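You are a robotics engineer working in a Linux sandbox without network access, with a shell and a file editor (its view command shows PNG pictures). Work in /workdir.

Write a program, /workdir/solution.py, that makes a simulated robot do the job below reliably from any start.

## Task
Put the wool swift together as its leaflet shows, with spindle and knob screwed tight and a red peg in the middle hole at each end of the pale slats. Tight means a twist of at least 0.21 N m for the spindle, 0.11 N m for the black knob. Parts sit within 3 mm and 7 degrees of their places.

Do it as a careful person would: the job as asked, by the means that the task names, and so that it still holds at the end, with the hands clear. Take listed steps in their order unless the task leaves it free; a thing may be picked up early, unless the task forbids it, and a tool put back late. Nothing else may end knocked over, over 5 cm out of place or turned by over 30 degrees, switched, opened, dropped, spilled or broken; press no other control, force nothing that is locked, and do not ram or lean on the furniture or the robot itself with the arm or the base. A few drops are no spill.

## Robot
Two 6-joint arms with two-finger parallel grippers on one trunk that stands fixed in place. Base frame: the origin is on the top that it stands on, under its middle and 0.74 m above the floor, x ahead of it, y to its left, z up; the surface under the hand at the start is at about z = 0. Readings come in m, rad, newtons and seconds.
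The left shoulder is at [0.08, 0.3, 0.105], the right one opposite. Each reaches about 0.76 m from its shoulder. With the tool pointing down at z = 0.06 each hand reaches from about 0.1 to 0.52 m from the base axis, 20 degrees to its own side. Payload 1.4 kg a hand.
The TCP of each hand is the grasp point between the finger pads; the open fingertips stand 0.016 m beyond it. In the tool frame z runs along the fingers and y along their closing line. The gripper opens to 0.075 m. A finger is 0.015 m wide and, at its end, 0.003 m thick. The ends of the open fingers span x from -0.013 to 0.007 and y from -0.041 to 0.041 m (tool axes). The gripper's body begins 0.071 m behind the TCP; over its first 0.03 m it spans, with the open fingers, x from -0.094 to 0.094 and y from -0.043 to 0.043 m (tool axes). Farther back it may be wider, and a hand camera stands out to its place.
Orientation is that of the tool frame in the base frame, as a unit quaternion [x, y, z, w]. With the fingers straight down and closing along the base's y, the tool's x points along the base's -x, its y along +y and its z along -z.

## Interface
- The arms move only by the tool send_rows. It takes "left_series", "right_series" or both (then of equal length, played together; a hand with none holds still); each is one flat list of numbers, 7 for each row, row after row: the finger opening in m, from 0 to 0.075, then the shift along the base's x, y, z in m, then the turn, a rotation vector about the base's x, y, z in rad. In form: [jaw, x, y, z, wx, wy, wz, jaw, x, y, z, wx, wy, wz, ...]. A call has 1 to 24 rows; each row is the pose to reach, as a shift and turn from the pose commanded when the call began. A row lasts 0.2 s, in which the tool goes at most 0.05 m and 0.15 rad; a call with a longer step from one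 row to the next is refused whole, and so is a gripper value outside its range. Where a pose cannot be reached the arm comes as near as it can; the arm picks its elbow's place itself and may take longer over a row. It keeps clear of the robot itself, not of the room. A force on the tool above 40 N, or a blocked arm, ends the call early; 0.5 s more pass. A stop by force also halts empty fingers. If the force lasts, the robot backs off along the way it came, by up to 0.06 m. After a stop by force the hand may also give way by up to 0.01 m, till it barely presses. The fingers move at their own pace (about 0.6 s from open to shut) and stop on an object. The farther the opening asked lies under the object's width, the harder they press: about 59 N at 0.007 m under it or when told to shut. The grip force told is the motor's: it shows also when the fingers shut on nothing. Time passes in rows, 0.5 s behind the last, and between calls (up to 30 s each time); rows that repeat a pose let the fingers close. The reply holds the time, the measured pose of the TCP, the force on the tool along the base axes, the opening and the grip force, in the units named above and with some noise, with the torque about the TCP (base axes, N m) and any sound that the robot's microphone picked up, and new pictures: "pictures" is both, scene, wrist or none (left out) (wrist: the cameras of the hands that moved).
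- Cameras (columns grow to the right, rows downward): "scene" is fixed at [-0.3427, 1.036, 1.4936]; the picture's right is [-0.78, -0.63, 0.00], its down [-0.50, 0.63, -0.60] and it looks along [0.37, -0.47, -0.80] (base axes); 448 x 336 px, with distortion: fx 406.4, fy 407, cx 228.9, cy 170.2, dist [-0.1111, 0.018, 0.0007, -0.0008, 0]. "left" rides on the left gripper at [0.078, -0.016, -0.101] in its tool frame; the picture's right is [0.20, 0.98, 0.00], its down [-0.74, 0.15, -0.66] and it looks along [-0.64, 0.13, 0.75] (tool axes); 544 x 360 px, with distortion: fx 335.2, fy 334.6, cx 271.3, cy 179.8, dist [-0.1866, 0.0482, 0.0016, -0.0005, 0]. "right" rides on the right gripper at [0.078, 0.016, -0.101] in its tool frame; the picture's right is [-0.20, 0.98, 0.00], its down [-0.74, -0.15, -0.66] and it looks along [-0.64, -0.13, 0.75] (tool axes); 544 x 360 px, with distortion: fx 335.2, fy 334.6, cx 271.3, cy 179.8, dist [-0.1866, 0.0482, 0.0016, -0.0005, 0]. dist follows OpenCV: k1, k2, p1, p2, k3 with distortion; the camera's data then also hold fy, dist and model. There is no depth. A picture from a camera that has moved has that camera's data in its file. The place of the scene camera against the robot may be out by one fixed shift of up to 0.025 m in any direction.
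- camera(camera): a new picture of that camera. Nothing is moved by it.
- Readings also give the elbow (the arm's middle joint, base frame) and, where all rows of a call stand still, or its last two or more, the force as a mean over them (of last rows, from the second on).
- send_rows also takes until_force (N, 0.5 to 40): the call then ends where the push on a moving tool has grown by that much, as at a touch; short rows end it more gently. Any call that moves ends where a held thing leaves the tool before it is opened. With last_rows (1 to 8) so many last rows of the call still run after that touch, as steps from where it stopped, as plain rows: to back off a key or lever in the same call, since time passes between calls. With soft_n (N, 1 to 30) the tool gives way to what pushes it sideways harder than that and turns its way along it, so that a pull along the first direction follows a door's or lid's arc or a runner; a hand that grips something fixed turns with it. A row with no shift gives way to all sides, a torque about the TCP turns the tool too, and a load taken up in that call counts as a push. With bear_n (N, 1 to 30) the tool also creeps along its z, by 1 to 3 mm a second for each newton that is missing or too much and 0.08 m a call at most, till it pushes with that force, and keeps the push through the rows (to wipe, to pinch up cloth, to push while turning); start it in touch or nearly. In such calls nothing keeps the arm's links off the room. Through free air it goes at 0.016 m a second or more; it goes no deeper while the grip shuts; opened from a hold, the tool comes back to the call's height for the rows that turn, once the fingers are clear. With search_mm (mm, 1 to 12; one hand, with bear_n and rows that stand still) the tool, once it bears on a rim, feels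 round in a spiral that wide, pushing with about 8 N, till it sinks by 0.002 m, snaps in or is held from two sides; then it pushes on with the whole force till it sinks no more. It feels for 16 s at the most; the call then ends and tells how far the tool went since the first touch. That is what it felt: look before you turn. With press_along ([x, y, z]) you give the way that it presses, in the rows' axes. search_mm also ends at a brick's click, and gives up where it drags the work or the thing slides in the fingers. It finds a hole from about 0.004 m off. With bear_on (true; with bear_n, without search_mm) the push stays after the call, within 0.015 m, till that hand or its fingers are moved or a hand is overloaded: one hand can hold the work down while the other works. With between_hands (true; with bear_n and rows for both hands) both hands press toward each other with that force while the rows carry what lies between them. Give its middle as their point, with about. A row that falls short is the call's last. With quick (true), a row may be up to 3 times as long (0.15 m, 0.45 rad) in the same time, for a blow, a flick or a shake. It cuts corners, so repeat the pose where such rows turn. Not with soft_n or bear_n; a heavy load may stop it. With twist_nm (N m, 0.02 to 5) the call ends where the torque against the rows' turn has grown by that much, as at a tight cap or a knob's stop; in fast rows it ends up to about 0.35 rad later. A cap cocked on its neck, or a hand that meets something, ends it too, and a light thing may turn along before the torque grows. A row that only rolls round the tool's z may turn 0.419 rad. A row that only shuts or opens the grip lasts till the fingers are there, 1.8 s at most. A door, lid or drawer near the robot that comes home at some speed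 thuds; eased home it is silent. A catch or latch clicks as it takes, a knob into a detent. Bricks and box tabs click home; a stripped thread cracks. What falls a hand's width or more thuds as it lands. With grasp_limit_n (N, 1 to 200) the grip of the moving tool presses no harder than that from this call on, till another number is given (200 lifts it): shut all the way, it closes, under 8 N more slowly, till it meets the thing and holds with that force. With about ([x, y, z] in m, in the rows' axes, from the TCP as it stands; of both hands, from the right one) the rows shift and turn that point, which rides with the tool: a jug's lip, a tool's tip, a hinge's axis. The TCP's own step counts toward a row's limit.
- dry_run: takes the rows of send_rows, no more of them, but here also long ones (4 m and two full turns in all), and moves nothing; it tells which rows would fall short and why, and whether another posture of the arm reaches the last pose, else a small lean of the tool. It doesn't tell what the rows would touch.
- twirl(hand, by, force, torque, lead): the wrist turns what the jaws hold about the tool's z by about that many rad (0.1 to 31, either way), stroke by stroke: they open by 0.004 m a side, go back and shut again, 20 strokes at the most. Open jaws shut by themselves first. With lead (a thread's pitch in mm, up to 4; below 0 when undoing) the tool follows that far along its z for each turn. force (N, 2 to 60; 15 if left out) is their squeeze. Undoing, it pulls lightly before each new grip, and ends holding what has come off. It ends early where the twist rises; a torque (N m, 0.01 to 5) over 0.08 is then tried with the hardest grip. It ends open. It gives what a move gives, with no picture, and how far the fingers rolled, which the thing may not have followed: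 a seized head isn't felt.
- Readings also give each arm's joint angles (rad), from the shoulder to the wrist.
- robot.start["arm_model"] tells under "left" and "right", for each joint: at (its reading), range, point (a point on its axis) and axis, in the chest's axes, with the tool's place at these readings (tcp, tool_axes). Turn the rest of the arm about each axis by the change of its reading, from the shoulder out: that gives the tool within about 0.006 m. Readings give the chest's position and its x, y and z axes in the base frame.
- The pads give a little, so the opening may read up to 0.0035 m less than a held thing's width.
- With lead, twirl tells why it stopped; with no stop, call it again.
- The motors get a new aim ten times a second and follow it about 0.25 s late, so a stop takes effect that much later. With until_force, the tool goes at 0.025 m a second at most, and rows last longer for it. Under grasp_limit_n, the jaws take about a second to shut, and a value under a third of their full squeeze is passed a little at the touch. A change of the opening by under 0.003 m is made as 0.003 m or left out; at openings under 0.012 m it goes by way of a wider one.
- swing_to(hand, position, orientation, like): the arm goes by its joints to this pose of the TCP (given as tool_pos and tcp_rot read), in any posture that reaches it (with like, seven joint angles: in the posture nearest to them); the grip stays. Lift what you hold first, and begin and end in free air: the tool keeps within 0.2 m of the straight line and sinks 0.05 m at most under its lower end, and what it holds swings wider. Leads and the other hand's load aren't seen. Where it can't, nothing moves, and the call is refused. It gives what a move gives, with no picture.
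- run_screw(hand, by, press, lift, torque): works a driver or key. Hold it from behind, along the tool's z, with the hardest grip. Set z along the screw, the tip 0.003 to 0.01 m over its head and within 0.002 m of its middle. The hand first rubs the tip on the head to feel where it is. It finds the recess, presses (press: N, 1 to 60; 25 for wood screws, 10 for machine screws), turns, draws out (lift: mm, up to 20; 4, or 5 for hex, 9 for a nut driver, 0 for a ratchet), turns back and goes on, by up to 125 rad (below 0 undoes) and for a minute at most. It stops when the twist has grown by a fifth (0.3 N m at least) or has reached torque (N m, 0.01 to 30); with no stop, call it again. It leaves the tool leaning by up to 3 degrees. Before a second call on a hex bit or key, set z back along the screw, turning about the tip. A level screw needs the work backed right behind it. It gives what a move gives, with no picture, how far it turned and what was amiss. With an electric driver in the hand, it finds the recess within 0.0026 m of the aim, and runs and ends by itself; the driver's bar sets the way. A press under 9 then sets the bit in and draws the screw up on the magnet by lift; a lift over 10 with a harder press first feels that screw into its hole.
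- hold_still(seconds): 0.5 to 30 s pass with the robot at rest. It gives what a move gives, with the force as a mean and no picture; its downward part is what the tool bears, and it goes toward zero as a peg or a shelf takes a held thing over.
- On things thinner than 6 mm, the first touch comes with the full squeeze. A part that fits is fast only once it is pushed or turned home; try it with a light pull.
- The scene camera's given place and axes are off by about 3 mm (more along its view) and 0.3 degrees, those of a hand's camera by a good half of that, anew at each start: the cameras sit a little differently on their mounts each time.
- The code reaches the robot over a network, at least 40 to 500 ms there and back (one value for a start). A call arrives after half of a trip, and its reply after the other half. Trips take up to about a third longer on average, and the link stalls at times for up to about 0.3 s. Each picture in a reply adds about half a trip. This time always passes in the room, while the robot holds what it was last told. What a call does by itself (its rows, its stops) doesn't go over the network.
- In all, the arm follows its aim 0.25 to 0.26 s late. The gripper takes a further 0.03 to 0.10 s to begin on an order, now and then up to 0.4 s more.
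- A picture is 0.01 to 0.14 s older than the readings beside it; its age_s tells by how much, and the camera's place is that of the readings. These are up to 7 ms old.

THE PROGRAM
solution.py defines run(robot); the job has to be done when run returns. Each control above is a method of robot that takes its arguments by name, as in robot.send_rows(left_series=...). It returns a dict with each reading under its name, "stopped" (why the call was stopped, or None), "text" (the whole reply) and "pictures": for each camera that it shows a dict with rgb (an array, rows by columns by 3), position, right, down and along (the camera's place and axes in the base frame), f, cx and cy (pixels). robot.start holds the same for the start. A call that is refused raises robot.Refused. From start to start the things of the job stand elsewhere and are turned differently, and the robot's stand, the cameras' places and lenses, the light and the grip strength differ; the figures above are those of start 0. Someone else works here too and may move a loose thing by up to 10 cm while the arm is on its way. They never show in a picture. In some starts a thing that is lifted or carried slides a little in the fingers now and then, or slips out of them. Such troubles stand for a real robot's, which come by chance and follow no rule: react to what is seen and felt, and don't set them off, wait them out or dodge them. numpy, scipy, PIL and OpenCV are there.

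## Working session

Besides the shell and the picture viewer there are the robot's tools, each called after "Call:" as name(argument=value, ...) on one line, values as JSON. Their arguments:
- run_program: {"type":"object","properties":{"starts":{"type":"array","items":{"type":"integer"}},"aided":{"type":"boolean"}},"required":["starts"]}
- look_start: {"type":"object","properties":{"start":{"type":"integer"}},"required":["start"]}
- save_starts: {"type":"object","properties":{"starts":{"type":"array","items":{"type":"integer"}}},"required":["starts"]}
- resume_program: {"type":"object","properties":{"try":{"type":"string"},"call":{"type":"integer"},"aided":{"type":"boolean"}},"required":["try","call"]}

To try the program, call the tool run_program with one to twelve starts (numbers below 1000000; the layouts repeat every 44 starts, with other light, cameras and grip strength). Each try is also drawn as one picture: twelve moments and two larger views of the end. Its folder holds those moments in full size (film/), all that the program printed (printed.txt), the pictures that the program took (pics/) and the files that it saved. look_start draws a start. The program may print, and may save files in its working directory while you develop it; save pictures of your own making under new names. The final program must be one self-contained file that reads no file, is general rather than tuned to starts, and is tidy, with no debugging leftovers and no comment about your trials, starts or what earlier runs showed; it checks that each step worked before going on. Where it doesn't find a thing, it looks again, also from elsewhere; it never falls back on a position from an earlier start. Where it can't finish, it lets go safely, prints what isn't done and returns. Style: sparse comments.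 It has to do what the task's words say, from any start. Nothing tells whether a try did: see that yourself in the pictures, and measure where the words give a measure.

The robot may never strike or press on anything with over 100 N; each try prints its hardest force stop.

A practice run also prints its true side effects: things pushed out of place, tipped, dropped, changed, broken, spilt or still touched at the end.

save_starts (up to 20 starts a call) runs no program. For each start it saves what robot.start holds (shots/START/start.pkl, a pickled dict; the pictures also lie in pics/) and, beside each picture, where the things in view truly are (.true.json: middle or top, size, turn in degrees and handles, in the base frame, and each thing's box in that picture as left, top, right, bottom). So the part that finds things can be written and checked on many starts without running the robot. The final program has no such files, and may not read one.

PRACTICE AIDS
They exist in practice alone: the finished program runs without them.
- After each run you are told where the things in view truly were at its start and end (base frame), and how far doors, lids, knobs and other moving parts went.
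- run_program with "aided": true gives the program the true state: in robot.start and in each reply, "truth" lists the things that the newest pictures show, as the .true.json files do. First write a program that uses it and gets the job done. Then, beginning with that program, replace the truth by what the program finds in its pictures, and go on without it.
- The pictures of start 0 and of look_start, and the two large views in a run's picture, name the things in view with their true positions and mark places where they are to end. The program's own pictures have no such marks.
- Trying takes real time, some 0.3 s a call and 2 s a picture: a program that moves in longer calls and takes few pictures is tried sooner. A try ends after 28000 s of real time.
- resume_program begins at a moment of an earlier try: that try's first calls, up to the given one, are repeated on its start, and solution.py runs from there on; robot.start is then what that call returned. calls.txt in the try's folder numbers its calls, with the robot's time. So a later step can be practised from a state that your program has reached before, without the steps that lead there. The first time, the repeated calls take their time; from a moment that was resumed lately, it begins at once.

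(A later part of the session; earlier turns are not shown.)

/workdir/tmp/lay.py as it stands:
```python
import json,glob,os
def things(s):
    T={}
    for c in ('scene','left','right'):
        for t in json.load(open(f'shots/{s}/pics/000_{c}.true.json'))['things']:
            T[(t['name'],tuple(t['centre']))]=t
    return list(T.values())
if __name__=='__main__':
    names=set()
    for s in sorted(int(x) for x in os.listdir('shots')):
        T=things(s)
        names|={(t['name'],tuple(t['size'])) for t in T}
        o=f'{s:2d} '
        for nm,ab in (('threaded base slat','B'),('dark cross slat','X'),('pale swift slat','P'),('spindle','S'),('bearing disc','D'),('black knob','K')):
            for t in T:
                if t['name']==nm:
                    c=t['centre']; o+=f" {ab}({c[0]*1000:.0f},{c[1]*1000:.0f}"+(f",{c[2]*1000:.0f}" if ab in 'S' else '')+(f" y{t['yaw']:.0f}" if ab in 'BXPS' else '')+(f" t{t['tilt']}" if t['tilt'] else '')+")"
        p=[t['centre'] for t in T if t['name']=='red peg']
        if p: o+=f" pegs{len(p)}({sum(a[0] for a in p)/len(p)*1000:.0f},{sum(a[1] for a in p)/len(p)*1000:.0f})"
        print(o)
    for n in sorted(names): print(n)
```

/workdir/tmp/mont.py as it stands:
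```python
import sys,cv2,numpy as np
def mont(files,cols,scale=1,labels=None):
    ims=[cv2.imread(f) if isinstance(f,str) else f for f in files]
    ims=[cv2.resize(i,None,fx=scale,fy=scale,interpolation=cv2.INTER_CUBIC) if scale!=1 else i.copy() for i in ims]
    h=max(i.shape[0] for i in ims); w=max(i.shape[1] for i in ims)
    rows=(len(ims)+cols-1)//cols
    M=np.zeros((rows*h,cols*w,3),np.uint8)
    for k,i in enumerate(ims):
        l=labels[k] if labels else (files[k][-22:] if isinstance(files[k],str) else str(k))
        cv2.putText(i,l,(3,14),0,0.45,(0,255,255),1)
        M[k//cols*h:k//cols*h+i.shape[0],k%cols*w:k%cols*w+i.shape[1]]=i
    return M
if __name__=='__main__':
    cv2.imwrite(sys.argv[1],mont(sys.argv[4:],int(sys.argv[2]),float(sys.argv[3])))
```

```bash
cd /workdir; python3 -c "
import sys; sys.path.insert(0,'tmp')
from lay import *
for s in sorted(int(x) for x in os.listdir('shots')):
    for t in things(s):
        if t['name'] in ('wool swift leaflet','peg block'): print(s,{k:v for k,v in t.items() if k not in ('box','size')})
"; python3 tmp/mont.py tmp/b.png 1 3.5 shots/1/pics/000_scene.png; python3 - <<'E'
import pickle,os
for s in sorted(int(x) for x in os.listdir('/workdir/shots')):
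    d=pickle.load(open(f'/workdir/shots/{s}/start.pkl','rb'))
    p=d['pictures']
    print(s,p['scene']['position'],p['scene']['f'],p['scene']['rgb'].shape,p['left']['f'],p['left']['rgb'].shape,p['left']['position'],d['left_tool_pos'],d['chest position'])
E
```

```text
3 {'name': 'peg block', 'centre': [0.409, -0.291, 0.013], 'yaw': -92.0, 'tilt': 0, 'foot_top_z': [0.0, 0.026]}
3 {'name': 'wool swift leaflet', 'centre': [0.643, -0.016, 0.133], 'yaw': -88.0, 'tilt': 0, 'foot_top_z': [0.0, 0.265]}
5 {'name': 'wool swift leaflet', 'centre': [0.553, 0.187, 0.133], 'yaw': -83.0, 'tilt': 0, 'foot_top_z': [0.0, 0.265]}
6 {'name': 'peg block', 'centre': [0.412, -0.322, 0.013], 'yaw': -63.0, 'tilt': 0, 'foot_top_z': [0.0, 0.026]}
7 {'name': 'peg block', 'centre': [0.4, -0.14, 0.013], 'yaw': -90.0, 'tilt': 0, 'foot_top_z': [0.0, 0.026]}
10 {'name': 'peg block', 'centre': [0.376, -0.185, 0.013], 'yaw': -100.0, 'tilt': 0, 'foot_top_z': [0.0, 0.026]}
11 {'name': 'peg block', 'centre': [0.402, -0.152, 0.013], 'yaw': -92.0, 'tilt': 0, 'foot_top_z': [0.0, 0.026]}
13 {'name': 'peg block', 'centre': [0.328, -0.204, 0.013], 'yaw': -71.0, 'tilt': 0, 'foot_top_z': [0.0, 0.026]}
15 {'name': 'peg block', 'centre': [0.348, -0.311, 0.013], 'yaw': -69.0, 'tilt': 0, 'foot_top_z': [0.0, 0.026]}
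17 {'name': 'peg block', 'centre': [0.332, -0.362, 0.013], 'yaw': -102.0, 'tilt': 0, 'foot_top_z': [0.0, 0.026]}
17 {'name': 'wool swift leaflet', 'centre': [0.576, -0.073, 0.133], 'yaw': -87.0, 'tilt': 0, 'foot_top_z': [0.0, 0.265]}
20 {'name': 'peg block', 'centre': [0.378, -0.378, 0.013], 'yaw': -91.0, 'tilt': 0, 'foot_top_z': [0.0, 0.026]}
20 {'name': 'wool swift leaflet', 'centre': [0.625, -0.131, 0.133], 'yaw': -90.0, 'tilt': 0, 'foot_top_z': [0.0, 0.265]}
21 {'name': 'wool swift leaflet', 'centre': [0.442, 0.185, 0.133], 'yaw': -91.0, 'tilt': 0, 'foot_top_z': [0.0, 0.265]}
24 {'name': 'peg block', 'centre': [0.417, -0.24, 0.013], 'yaw': -89.0, 'tilt': 0, 'foot_top_z': [0.0, 0.026]}
25 {'name': 'peg block', 'centre': [0.437, -0.164, 0.013], 'yaw': -92.0, 'tilt': 0, 'foot_top_z': [0.0, 0.026]}
28 {'name': 'peg block', 'centre': [0.452, -0.249, 0.013], 'yaw': -86.0, 'tilt': 0, 'foot_top_z': [0.0, 0.026]}
29 {'name': 'wool swift leaflet', 'centre': [0.542, 0.15, 0.133], 'yaw': -90.0, 'tilt': 0, 'foot_top_z': [0.0, 0.265]}
29 {'name': 'peg block', 'centre': [0.332, -0.129, 0.013], 'yaw': -73.0, 'tilt': 0, 'foot_top_z': [0.0, 0.026]}
30 {'name': 'peg block', 'centre': [0.457, -0.159, 0.013], 'yaw': -110.0, 'tilt': 0, 'foot_top_z': [0.0, 0.026]}
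31 {'name': 'peg block', 'centre': [0.379, -0.215, 0.013], 'yaw': -101.0, 'tilt': 0, 'foot_top_z': [0.0, 0.026]}
31 {'name': 'wool swift leaflet', 'centre': [0.5, 0.085, 0.133], 'yaw': -87.0, 'tilt': 0, 'foot_top_z': [0.0, 0.265]}
32 {'name': 'peg block', 'centre': [0.302, -0.366, 0.013], 'yaw': -98.0, 'tilt': 0, 'foot_top_z': [0.0, 0.026]}
32 {'name': 'wool swift leaflet', 'centre': [0.592, -0.07, 0.133], 'yaw': -88.0, 'tilt': 0, 'foot_top_z': [0.0, 0.265]}
34 {'name': 'peg block', 'centre': [0.417, -0.151, 0.013], 'yaw': -91.0, 'tilt': 0, 'foot_top_z': [0.0, 0.026]}
36 {'name': 'peg block', 'centre': [0.419, -0.332, 0.013], 'yaw': -80.0, 'tilt': 0, 'foot_top_z': [0.0, 0.026]}
37 {'name': 'wool swift leaflet', 'centre': [0.542, 0.15, 0.133], 'yaw': -90.0, 'tilt': 0, 'foot_top_z': [0.0, 0.265]}
38 {'name': 'peg block', 'centre': [0.313, -0.16, 0.013], 'yaw': -92.0, 'tilt': 0, 'foot_top_z': [0.0, 0.026]}
40 {'name': 'wool swift leaflet', 'centre': [0.542, 0.25, 0.133], 'yaw': -90.0, 'tilt': 0, 'foot_top_z': [0.0, 0.265]}
42 {'name': 'peg block', 'centre': [0.387, -0.152, 0.013], 'yaw': -99.0, 'tilt': 0, 'foot_top_z': [0.0, 0.026]}
43 {'name': 'wool swift leaflet', 'centre': [0.524, 0.127, 0.133], 'yaw': -90.0, 'tilt': 0, 'foot_top_z': [0.0, 0.265]}
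67 {'name': 'peg block', 'centre': [0.428, -0.315, 0.013], 'yaw': -63.0, 'tilt': 0, 'foot_top_z': [0.0, 0.026]}
0 [-0.3427  1.036   1.4936] 406.4 (336, 448, 3) 335.2 (360, 544, 3) [0.3216 0.2793 0.2163] [0.3977, 0.2941, 0.1143] [0.0, 0.0001, 0.1052]
1 [-0.072   0.2324  1.0831] 363.1 (336, 448, 3) 335.2 (360, 544, 3) [0.321  0.2786 0.2172] [0.3979, 0.2946, 0.1148] [0.0, -0.0002, 0.1048]
2 [ 0.0771 -0.131   1.0774] 364.2 (336, 448, 3) 335.2 (360, 544, 3) [0.3205 0.2788 0.2218] [0.3957, 0.2939, 0.1189] [0.0001, -0.0001, 0.105]
3 [0.0153 0.2639 1.0582] 297.0 (336, 448, 3) 335.2 (360, 544, 3) [0.3212 0.2795 0.2233] [0.3976, 0.2943, 0.121] [0.0001, -0.0, 0.1051]
4 [-0.0546  0.4152  1.4583] 406.4 (336, 448, 3) 335.2 (360, 544, 3) [0.3219 0.2788 0.2241] [0.3973, 0.2937, 0.1218] [0.0, 0.0001, 0.1049]
5 [-0.3685  0.9031  1.0714] 406.4 (336, 448, 3) 335.2 (360, 544, 3) [0.3217 0.2794 0.2208] [0.398, 0.2947, 0.1187] [0.0, 0.0002, 0.1053]
6 [-0.0668  0.2273  1.3615] 406.4 (336, 448, 3) 335.2 (360, 544, 3) [0.3212 0.2784 0.2174] [0.3972, 0.2943, 0.1153] [-0.0001, 0.0002, 0.1049]
7 [0.0989 0.0762 1.0737] 338.1 (336, 448, 3) 335.2 (360, 544, 3) [0.3209 0.2795 0.2166] [0.3974, 0.2946, 0.1145] [-0.0002, -0.0001, 0.1049]
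8 [-0.2463  0.8189  0.6563] 323.7 (336, 448, 3) 335.2 (360, 544, 3) [0.3213 0.2792 0.2175] [0.398, 0.295, 0.1152] [-0.0001, -0.0001, 0.105]
9 [2.4700e-02 3.0000e-04 1.1131e+00] 338.5 (336, 448, 3) 335.2 (360, 544, 3) [0.3204 0.2788 0.2171] [0.3974, 0.2942, 0.1153] [0.0, -0.0001, 0.1051]
10 [0.0018 0.0568 1.0448] 319.5 (336, 448, 3) 335.2 (360, 544, 3) [0.3205 0.2784 0.2215] [0.3974, 0.2942, 0.1193] [0.0001, 0.0001, 0.105]
11 [-0.007  -0.2708  0.9516] 344.8 (336, 448, 3) 335.2 (360, 544, 3) [0.3212 0.2792 0.2151] [0.3973, 0.2947, 0.1129] [-0.0, -0.0, 0.105]
12 [-0.0904  0.0209  0.6014] 261.6 (336, 448, 3) 335.2 (360, 544, 3) [0.3208 0.2794 0.2172] [0.3972, 0.2944, 0.1145] [-0.0001, -0.0, 0.105]
13 [-0.0502 -0.78    1.0433] 372.6 (336, 448, 3) 335.2 (360, 544, 3) [0.3218 0.2781 0.2163] [0.3977, 0.294, 0.114] [-0.0001, 0.0, 0.1051]
14 [ 0.0781 -0.1919  1.1321] 284.0 (336, 448, 3) 335.2 (360, 544, 3) [0.321  0.2796 0.2179] [0.3969, 0.2944, 0.1158] [-0.0003, 0.0, 0.1051]
15 [-0.0826 -0.1268  1.0604] 406.4 (336, 448, 3) 335.2 (360, 544, 3) [0.321  0.2793 0.2196] [0.3971, 0.2943, 0.1174] [-0.0, -0.0002, 0.1049]
16 [-0.3632  1.2539  1.2748] 406.4 (336, 448, 3) 335.2 (360, 544, 3) [0.3201 0.2798 0.2173] [0.3964, 0.2948, 0.1152] [-0.0, -0.0, 0.105]
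17 [-0.1275  0.5336  0.8447] 353.0 (336, 448, 3) 335.2 (360, 544, 3) [0.3221 0.2792 0.2234] [0.3983, 0.2942, 0.1212] [0.0001, -0.0001, 0.1052]
18 [-0.0378  0.0593  1.0384] 354.6 (336, 448, 3) 335.2 (360, 544, 3) [0.3214 0.2796 0.2171] [0.3973, 0.2942, 0.115] [-0.0002, -0.0001, 0.1049]
19 [0.0119 0.1261 1.0567] 333.4 (336, 448, 3) 335.2 (360, 544, 3) [0.3214 0.2795 0.2162] [0.3975, 0.2941, 0.114] [0.0002, -0.0001, 0.1052]
20 [-0.0623 -0.8659  0.5242] 346.7 (336, 448, 3) 335.2 (360, 544, 3) [0.3215 0.2785 0.2302] [0.3972, 0.2936, 0.1279] [0.0, -0.0, 0.1049]
21 [-0.4595 -0.4716  0.4573] 315.3 (336, 448, 3) 335.2 (360, 544, 3) [0.2284 0.2793 0.2214] [0.3052, 0.2949, 0.1194] [-0.0001, -0.0001, 0.105]
22 [-0.0944  0.2617  1.4162] 406.4 (336, 448, 3) 335.2 (360, 544, 3) [0.3214 0.2793 0.2171] [0.397, 0.2948, 0.1148] [0.0, -0.0, 0.105]
24 [-0.2781 -0.7817  1.067 ] 406.4 (336, 448, 3) 335.2 (360, 544, 3) [0.3197 0.2795 0.219 ] [0.3962, 0.2946, 0.1164] [0.0001, -0.0, 0.1049]
25 [-0.0734  0.0154  0.6159] 229.1 (336, 448, 3) 335.2 (360, 544, 3) [0.3211 0.2796 0.2168] [0.3974, 0.2945, 0.1144] [0.0001, 0.0, 0.105]
26 [-0.3392  0.9449  1.102 ] 406.4 (336, 448, 3) 335.2 (360, 544, 3) [0.322  0.2784 0.216 ] [0.3979, 0.2941, 0.1141] [0.0, 0.0001, 0.1051]
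27 [-0.0019 -0.1107  1.0479] 342.5 (336, 448, 3) 335.2 (360, 544, 3) [0.3212 0.2798 0.2213] [0.3976, 0.2951, 0.1191] [0.0001, -0.0002, 0.1051]
28 [-0.0802  0.2687  1.379 ] 406.4 (336, 448, 3) 335.2 (360, 544, 3) [0.322  0.2798 0.216 ] [0.3987, 0.2944, 0.114] [-0.0, -0.0002, 0.1048]
29 [-0.2158 -0.1394  1.3949] 406.4 (336, 448, 3) 335.2 (360, 544, 3) [0.3213 0.2793 0.2259] [0.3978, 0.2939, 0.1237] [-0.0001, -0.0, 0.105]
30 [-0.5109 -1.0472  1.0128] 406.4 (336, 448, 3) 335.2 (360, 544, 3) [0.3213 0.2785 0.2166] [0.3972, 0.2939, 0.1141] [0.0001, -0.0001, 0.105]
31 [-0.0341  0.2403  1.0573] 328.3 (336, 448, 3) 335.2 (360, 544, 3) [0.3207 0.2787 0.2362] [0.3973, 0.2942, 0.1345] [0.0002, 0.0001, 0.1048]
32 [-0.3721 -0.8433  0.9661] 406.4 (336, 448, 3) 335.2 (360, 544, 3) [0.3206 0.2793 0.2148] [0.3972, 0.2942, 0.1128] [0.0001, -0.0, 0.1052]
33 [-0.064   0.3193  1.4157] 406.4 (336, 448, 3) 335.2 (360, 544, 3) [0.3209 0.2798 0.2161] [0.3971, 0.2945, 0.1137] [0.0001, 0.0001, 0.105]
34 [ 0.0562 -0.3492  0.9111] 283.9 (336, 448, 3) 335.2 (360, 544, 3) [0.322  0.2797 0.2168] [0.3981, 0.2946, 0.1146] [0.0001, 0.0001, 0.1049]
35 [-0.0611 -0.0654  1.0816] 354.5 (336, 448, 3) 335.2 (360, 544, 3) [0.3222 0.2788 0.2267] [0.3985, 0.2946, 0.1248] [-0.0, -0.0, 0.1051]
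36 [-0.1508 -0.5968  1.2027] 406.4 (336, 448, 3) 335.2 (360, 544, 3) [0.3213 0.28   0.2169] [0.3973, 0.2951, 0.1148] [-0.0, 0.0, 0.105]
37 [-0.0673 -0.3994  0.8857] 307.3 (336, 448, 3) 335.2 (360, 544, 3) [0.3216 0.279  0.2192] [0.3972, 0.2944, 0.1169] [0.0002, -0.0, 0.1049]
38 [0.0668 0.0118 1.071 ] 322.7 (336, 448, 3) 335.2 (360, 544, 3) [0.3215 0.2795 0.2064] [0.3968, 0.2947, 0.1039] [0.0, 0.0, 0.105]
39 [-0.0573  0.4765  1.3968] 406.4 (336, 448, 3) 335.2 (360, 544, 3) [0.321  0.2787 0.2078] [0.3966, 0.2944, 0.1055] [0.0, 0.0001, 0.105]
40 [-0.4331 -0.6503  1.0293] 406.4 (336, 448, 3) 335.2 (360, 544, 3) [0.3217 0.2794 0.2141] [0.3976, 0.2949, 0.1117] [0.0001, -0.0, 0.1049]
41 [ 0.0979 -0.0222  1.1178] 346.9 (336, 448, 3) 335.2 (360, 544, 3) [0.3211 0.2797 0.2304] [0.3977, 0.2954, 0.1281] [0.0001, -0.0, 0.1052]
42 [-0.2798  0.2817  1.403 ] 406.4 (336, 448, 3) 335.2 (360, 544, 3) [0.3209 0.2797 0.2099] [0.3977, 0.2947, 0.108] [-0.0001, -0.0001, 0.105]
43 [-0.0668  0.174   1.0972] 351.0 (336, 448, 3) 335.2 (360, 544, 3) [0.3211 0.2787 0.2164] [0.3979, 0.2946, 0.1142] [-0.0, -0.0001, 0.105]
67 [-0.0468  0.4531  0.9172] 347.6 (336, 448, 3) 335.2 (360, 544, 3) [0.3212 0.2794 0.2174] [0.3976, 0.2943, 0.1149] [-0.0001, -0.0, 0.1049]
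```

View /workdir/tmp/b.png

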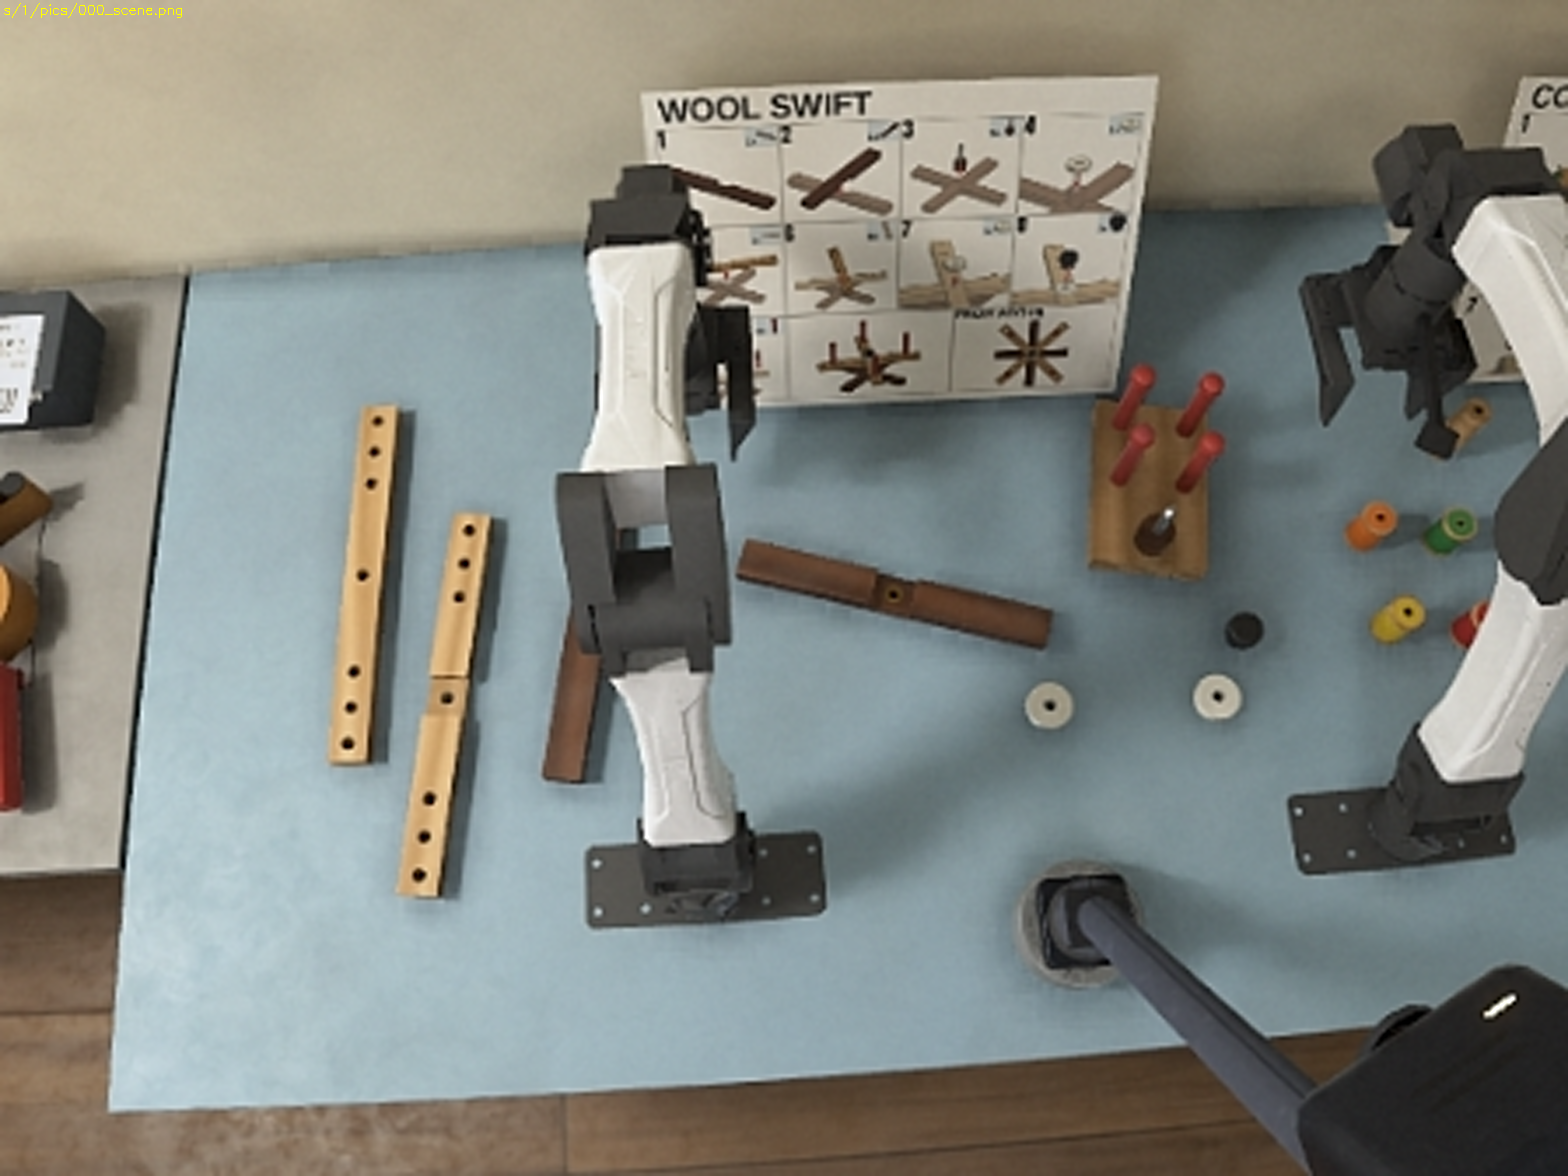

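```bash
cd /workdir; mkdir -p dev; cat > dev/base0.py <<'E'
import numpy as np, cv2, pickle, time
from scipy.spatial.transform import Rotation as Rot

def rv(v): return Rot.from_rotvec(v).as_matrix()
def down(yaw=0.0, pitch=0.0):
    return rv([0,0,yaw]) @ rv([0,-pitch,0]) @ np.diag([-1.,1,-1])

class H:
    def __init__(s, robot):
        s.robot=robot; s.r=robot.start; s.log=[]
        s.jaw={'left':0.075,'right':0.075}
    def pose(s,h):
        return np.array(s.r[h+'_tool_pos']), Rot.from_quat(s.r[h+'_tcp_rot']).as_matrix()
    def call(s,name,**k):
        r=getattr(s.robot,name)(**k)
        if 'left_tool_pos' in r: s.r=r
        s.log.append((name,k,r))
        return r
    def rel(s,h,d,w=(0,0,0),jaw=None,n=None,hold=0,**k):
        if jaw is not None: s.jaw[h]=jaw
        d=np.array(d,float); w=np.array(w,float)
        n=n or max(1,int(np.ceil(max(np.linalg.norm(d)/0.04,np.linalg.norm(w)/0.13))))
        rows=[]
        for i in list(range(1,n+1))+[n]*hold:
            rows+= [s.jaw[h],*(d*i/n),*(w*i/n)]
        return s.call('send_rows',**{h+'_series':[float(x) for x in rows]},**k)
    def go(s,h,p,R,**k):
        p0,R0=s.pose(h)
        r=s.rel(h,np.array(p)-p0,Rot.from_matrix(R@R0.T).as_rotvec(),**k)
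        p1,R1=s.pose(h)
        print('go',h,np.round(p,3),'err',np.round((p1-p)*1000,1),np.round(np.degrees(Rot.from_matrix(R1@R.T).as_rotvec()),1),r['stopped'],r[h+'_wrist_force'],r['time_s'])
        return r
    def pic(s,c):
        return s.call('camera',camera=c)['pictures'][c]
    def save(s,n='log.pkl'):
        pickle.dump(s.log,open(n,'wb'))
E
cat dev/base0.py > solution.py; cat >> solution.py <<'E'

def run(robot):
    h=H(robot)
    print(dir(robot))
    r=h.go('left',[0.3,0.25,0.22],down(0,0.3)); print(r['text'])
    r=h.call('camera',camera='left'); print(r['text'], r.keys())
    for y in (0.22,0.1):
        for (x,z,pt) in ((0.42,0.28,0.2),(0.45,0.2,0.3)):
            h.go('left',[x,y,z],down(0,pt)); h.pic('left')
    for y in (0.0,):
        for (x,z,pt) in ((0.45,0.2,0.3),(0.42,0.28,0.2)):
            h.go('left',[x,y,z],down(0,pt)); h.pic('left')
    r=h.call('dry_run',left_series=[0.075,0.5,0,0,0,0,0]); print(r)
    h.save()
E
```

```text
(no output)
```

Call:
run_program(starts=[1])

```text
start 1: the program ran to its end; ended at 10 s after 15 calls; force stops 0; side effects: none; picture: runs/005_start1/film.png
truly, at the start (base frame, m): threaded base slat middle [0.298, 0.121, 0.009], turned 72.0 degrees; dark cross slat middle [0.288, 0.393, 0.009], turned 170.0 degrees; pale swift slat middle [0.229, 0.516, 0.009], turned -7.0 degrees; pale swift slat middle [0.346, 0.594, 0.009], turned 178.0 degrees; red peg middle [0.389, -0.093, 0.065], turned 80.0 degrees; red peg middle [0.445, -0.103, 0.065], turned 80.0 degrees; red peg middle [0.378, -0.152, 0.065], turned 80.0 degrees; red peg middle [0.434, -0.162, 0.065], turned 80.0 degrees; bearing disc middle [0.184, -0.154, 0.005], turned 90.0 degrees; bearing disc middle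 [0.188, -0.005, 0.005], turned 116.0 degrees; spindle middle [0.327, -0.112, 0.055], turned 80.0 degrees; black knob middle [0.239, -0.184, 0.014], turned 83.0 degrees; orange cotton reel middle [0.328, -0.32, 0.023], turned 90.0 degrees; turned column middle [0.413, -0.42, 0.04], turned 90.0 degrees; green cotton reel middle [0.318, -0.395, 0.023], turned 90.0 degrees; yellow cotton reel middle [0.238, -0.325, 0.023], turned 90.0 degrees
truly, at the end (base frame, m): threaded base slat middle [0.298, 0.121, 0.009], turned 72.0 degrees; dark cross slat middle [0.288, 0.393, 0.009], turned 170.0 degrees; pale swift slat middle [0.229, 0.516, 0.009], turned -7.0 degrees; pale swift slat middle [0.346, 0.594, 0.009], turned 178.0 degrees; red peg middle [0.389, -0.093, 0.065], turned 80.0 degrees; red peg middle [0.445, -0.103, 0.065], turned 80.0 degrees; red peg middle [0.378, -0.152, 0.065], turned 80.0 degrees; red peg middle [0.434, -0.162, 0.065], turned 80.0 degrees; bearing disc middle [0.184, -0.154, 0.005], turned 90.0 degrees; bearing disc middle [0.188, -0.005, 0.005], turned 116.0 degrees; spindle middle [0.327, -0.112, 0.055], turned 80.0 degrees; black knob middle [0.239, -0.184, 0.014], turned 83.0 degrees; orange cotton reel middle [0.328, -0.32, 0.023], turned 90.0 degrees; turned column middle [0.413, -0.42, 0.04], turned 90.0 degrees; green cotton reel middle [0.318, -0.395, 0.023], turned 90.0 degrees; yellow cotton reel middle [0.238, -0.325, 0.023], turned 90.0 degrees
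['Refused', '__class__', '__delattr__', '__dict__', '__dir__', '__doc__', '__eq__', '__firstlineno__', '__format__', '__ge__', '__getattr__', '__getattribute__', '__getstate__', '__gt__', '__hash__', '__init__', '__init_subclass__', '__le__', '__lt__', '__module__', '__ne__', '__new__', '__reduce__', '__reduce_ex__', '__repr__', '__setattr__', '__sizeof__', '__static_attributes__', '__str__', '__subclasshook__', '__weakref__', '_answer', '_n', 'start']
go left [0.3  0.25 0.22] err [ 4.7 -0.8  2.4] [-0.9 -1.  -1.2] None [0.5, -0.2, 1.8] 1.4
time_s: 1.4
left_tool_pos: [0.3047, 0.2492, 0.2224]
left_tcp_rot: [0.009, 0.987, -0.009, 0.158]
left_wrist_force: [0.5, -0.2, 1.8]
left_wrist_torque: [0.0, -0.06, -0.02]
left_finger_gap: 0.075
left_grasp_force: 0.0
left_joint angles: [0.202, -0.136, 0.0, 1.55, 1.414, 1.614, 0.176]
left_elbow: [0.0441, 0.3028, 0.3671]
right_tool_pos: [0.3977, -0.2946, 0.1224]
right_tcp_rot: [0.002, 1.0, 0.006, -0.01]
right_wrist_force: [0.6, -1.2, -0.6]
right_wrist_torque: [0.02, -0.02, -0.04]
right_finger_gap: 0.075
right_grasp_force: 0.0
right_joint angles: [0.009, 0.45, 0.0, 1.285, 1.426, 1.559, 0.012]
right_elbow: [0.195, -0.299, 0.3429]
left joints allow a turn about the tool's z of: [2.443, -1.92]
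chest position: [0.0, -0.0002, 0.1048]
chest axes: [[1.0, 0.0, 0.0], [0.0, 1.0, 0.0], [0.0, 0.0, 1.0]]
taken dict_keys(['stopped', 'text', 'taken', 'pictures'])
go left [0.42 0.22 0.28] err [-80.9  21.2 -44.7] [-0.2 -4.4 -0. ] None [-2.1, 2.1, -2.6] 2.8
go left [0.45 0.22 0.2 ] err [-7.4  1.   0.6] [0.2 1.3 0.1] None [-4.4, 1.0, -3.3] 4.3
go left [0.42 0.1  0.28] err [ 23.3 108.3 -68. ] [ 0.  -5.7 -0.1] None [-5.2, 1.8, -3.5] 5.6
go left [0.45 0.1  0.2 ] err [-7.  70.5  5.3] [-0.3  0.5 -0.5] None [-2.9, 1.0, -2.9] 7.0
go left [0.45 0.   0.2 ] err [ -6.5 161.7   5.4] [-0.4  0.1 -0.2] None [-5.3, 2.9, -3.9] 8.1
go left [0.42 0.   0.28] err [ 23.7 159.4 -73.3] [-0.5 -5.9  0.1] None [-4.5, 3.0, -4.0] 9.3
{'stopped': None, 'text': 'left hand would fall short: row 1 (row 1: joint 4 at its end (1 is at the shoulder); short by 0.496 m and 0.0 rad; no clear posture reaches the last pose from here)', 'left hand would fall short': 'row 1 (row 1: joint 4 at its end (1 is at the shoulder); short by 0.496 m and 0.0 rad; no clear posture reaches the last pose from here)', 'pictures': {}}
```

```bash
cd /workdir; ls runs/005_start1 runs/005_start1/pics; cat runs/005_start1/calls.txt | cut -c1-200; python3 -c "
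import pickle
L=pickle.load(open('runs/005_start1/log.pkl','rb'))
for n,k,r in L[2:8]:
    print(n,[l for l in r['text'].split('\n') if not l.startswith(('right','chest'))])
"; python3 tmp/mont.py tmp/a.png 2 1.5 runs/005_start1/pics/*left.png
```

```text
runs/005_start1:
calls.txt
film
film.png
log.pkl
pics
printed.txt
solution.py

runs/005_start1/pics:
000_left.json
000_left.png
000_right.json
000_right.png
000_scene.json
000_scene.png
002_left.json
002_left.png
004_left.json
004_left.png
006_left.json
006_left.png
009_left.json
009_left.png
011_left.json
011_left.png
013_left.json
013_left.png
015_left.json
015_left.png
1 1.4 s send_rows
2 1.6 s camera
3 2.8 s send_rows
4 2.9 s camera
5 4.3 s send_rows
6 4.5 s camera
7 5.6 s send_rows
8 5.8 s camera
9 7.0 s send_rows
10 7.2 s camera
11 8.1 s send_rows
12 8.3 s camera
13 9.3 s send_rows
14 9.4 s camera
15 9.7 s dry_run
send_rows ['time_s: 2.8', 'left_tool_pos: [0.3391, 0.2412, 0.2353]', 'left_tcp_rot: [0.0, 0.99, -0.002, 0.138]', 'left_wrist_force: [-2.1, 2.1, -2.6]', 'left_wrist_torque: [-0.02, -0.07, -0.05]', 'left_finger_gap: 0.075', 'left_grasp_force: 0.1', 'left_joint angles: [0.208, 0.056, 0.0, 1.304, 1.51, 1.623, 0.199]', 'left_elbow: [0.0938, 0.2931, 0.3691]', 'left hand out of reach, approached as far as the arm can: row 2 (row 2: joint 4 at its end (1 is at the shoulder); short by 0.023 m and 0.035 rad)', "left joints allow a turn about the tool's z of: [2.443, -1.92]"]
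camera ['taken']
send_rows ['time_s: 4.3', 'left_tool_pos: [0.4426, 0.221, 0.2006]', 'left_tcp_rot: [-0.001, 0.99, 0.002, 0.138]', 'left_wrist_force: [-4.4, 1.0, -3.3]', 'left_wrist_torque: [0.02, 0.04, 0.02]', 'left_finger_gap: 0.075', 'left_grasp_force: 0.1', 'left_joint angles: [0.206, 0.461, 0.0, 0.934, 1.477, 1.63, 0.201]', 'left_elbow: [0.1942, 0.2719, 0.3421]', "left joints allow a turn about the tool's z of: [2.269, -1.92]"]
camera ['taken']
send_rows ['time_s: 5.6', 'left_tool_pos: [0.4433, 0.2083, 0.212]', 'left_tcp_rot: [0.001, 0.989, 0.0, 0.149]', 'left_wrist_force: [-5.2, 1.8, -3.5]', 'left_wrist_torque: [-0.03, -0.05, -0.04]', 'left_finger_gap: 0.075', 'left_grasp_force: 0.0', 'left_joint angles: [0.239, 0.478, 0.0, 0.859, 1.513, 1.641, 0.227]', 'left_elbow: [0.197, 0.266, 0.3389]', 'left hand out of reach, approached as far as the arm can: row 1 (row 1: joint 4 at its end (1 is at the shoulder); short by 0.021 m and 0.017 rad)', "left joints allow a turn about the tool's z of: [2.269, -1.745]"]
camera ['taken']
```

View /workdir/tmp/a.png

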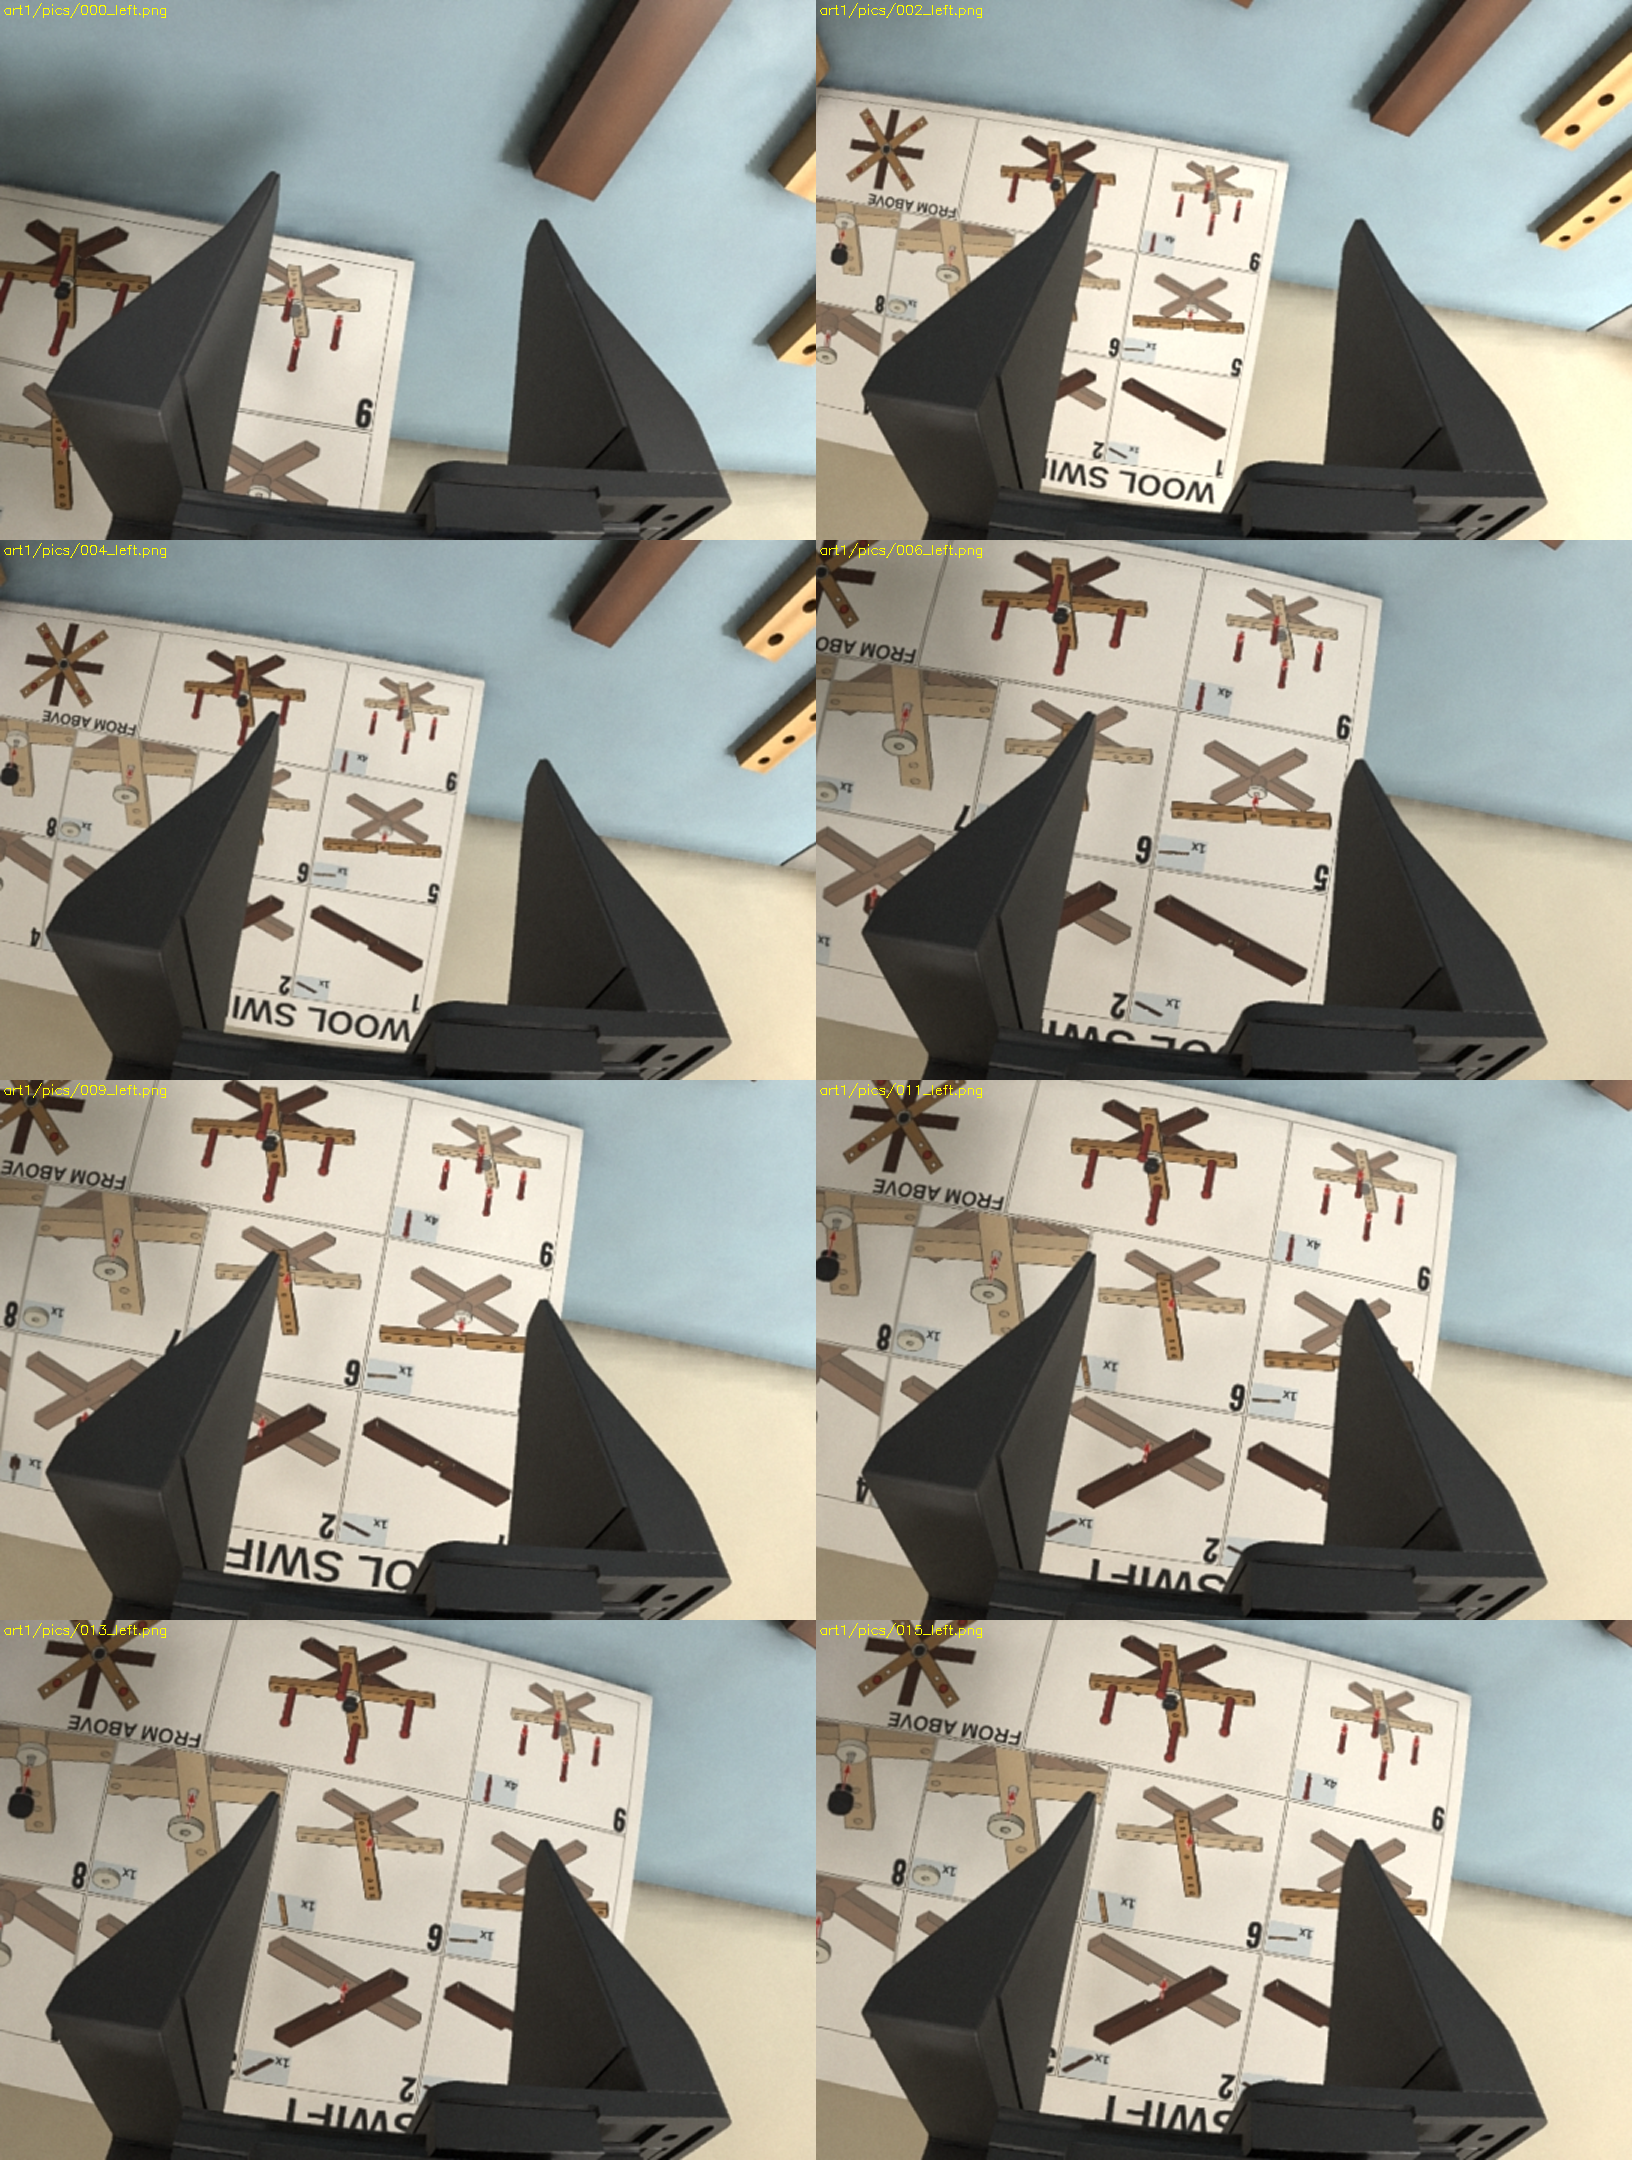

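```bash
cd /workdir; cat > tmp/kin0.py <<'E'
import pickle,numpy as np
from scipy.spatial.transform import Rotation as Rot
np.set_printoptions(precision=4,suppress=True,linewidth=150)
for s in (0,5,21):
  d=pickle.load(open(f'shots/{s}/start.pkl','rb'))
  for h in ('left','right'):
    m=d['arm_model'][h]
    at=np.array(m['at']); P=np.array(m['point']); A=np.array(m['axis'])
    q=np.array([0,0,0,np.pi/2,np.pi/2,np.pi/2,0])
    T=np.eye(4); pts=[];axs=[]
    for i in range(7):
        pts.append(T[:3,:3]@P[i]+T[:3,3]); axs.append(T[:3,:3]@A[i])
        R=Rot.from_rotvec(A[i]*(q[i]-at[i])).as_matrix()
        M=np.eye(4); M[:3,:3]=R; M[:3,3]=P[i]-R@P[i]
        T=T@M
    print(s,h); 
    if s==0: print(np.c_[pts,axs]); print(T[:3,:3]@np.array(m['tool_axes']).T)
    print(T[:3,:3]@m['tcp']+T[:3,3])
    c=d['pictures'][h]; R=Rot.from_quat(d[h+'_tcp_rot']).as_matrix()
    print('cam',R.T@(c['position']-d[h+'_tool_pos']),R.T@c['right'],R.T@c['down'],R.T@c['along'])
E
python3 tmp/kin0.py
```

```text
0 left
[[ 0.06    0.3    -0.0409  0.      0.     -1.    ]
 [ 0.08    0.3    -0.     -0.0001  1.      0.    ]
 [ 0.08    0.3     0.      0.      0.      0.    ]
 [ 0.08    0.3     0.2641 -0.0001  1.     -0.    ]
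 [ 0.325   0.3     0.3241 -0.0001  1.     -0.    ]
 [ 0.3645  0.3     0.25    1.      0.     -0.0001]
 [ 0.325   0.3001  0.2148  0.0001 -0.      1.    ]]
[[-1.     -0.0001 -0.0001]
 [-0.0002  1.      0.    ]
 [ 0.0001  0.0001 -1.    ]]
[0.281  0.3    0.0837]
cam [ 0.0774 -0.0156 -0.1009] [0.2033 0.9792 0.001 ] [-0.7372  0.1536 -0.6579] [-0.6445  0.1329  0.7531]
0 right
[[ 0.06   -0.3    -0.0409  0.      0.      1.    ]
 [ 0.08   -0.3     0.     -0.0001  1.      0.    ]
 [ 0.08   -0.3     0.      0.      0.      0.    ]
 [ 0.08   -0.3     0.2641 -0.0001  1.      0.    ]
 [ 0.325  -0.3     0.3241 -0.0001  1.      0.    ]
 [ 0.3645 -0.3     0.25   -1.     -0.0001  0.    ]
 [ 0.325  -0.3     0.2147 -0.     -0.     -1.    ]]
[[-1.0001 -0.0002 -0.    ]
 [-0.0002  1.     -0.    ]
 [ 0.     -0.     -1.    ]]
[ 0.2809 -0.3     0.0837]
cam [ 0.0782  0.0157 -0.1007] [-0.2025  0.9794  0.0013] [-0.7384 -0.1519 -0.657 ] [-0.6432 -0.1339  0.7539]
5 left
[0.281  0.2999 0.0837]
cam [ 0.0774 -0.0158 -0.1012] [0.2022 0.9793 0.0008] [-0.7396  0.1533 -0.6554] [-0.6419  0.132   0.7553]
5 right
[ 0.281  -0.3001  0.0837]
cam [ 0.0782  0.0167 -0.1009] [-0.2037  0.979  -0.0003] [-0.7379 -0.1539 -0.6571] [-0.6435 -0.1336  0.7538]
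21 left
[0.2809 0.3    0.0838]
cam [ 0.0776 -0.0165 -0.1012] [ 0.2028  0.9792 -0.0006] [-0.7404  0.1529 -0.6546] [-0.6409  0.1332  0.7559]
21 right
[ 0.281  -0.3     0.0837]
cam [ 0.0773  0.0159 -0.1006] [-0.2027  0.9792 -0.0014] [-0.7384 -0.1539 -0.6566] [-0.6432 -0.1321  0.7542]
```

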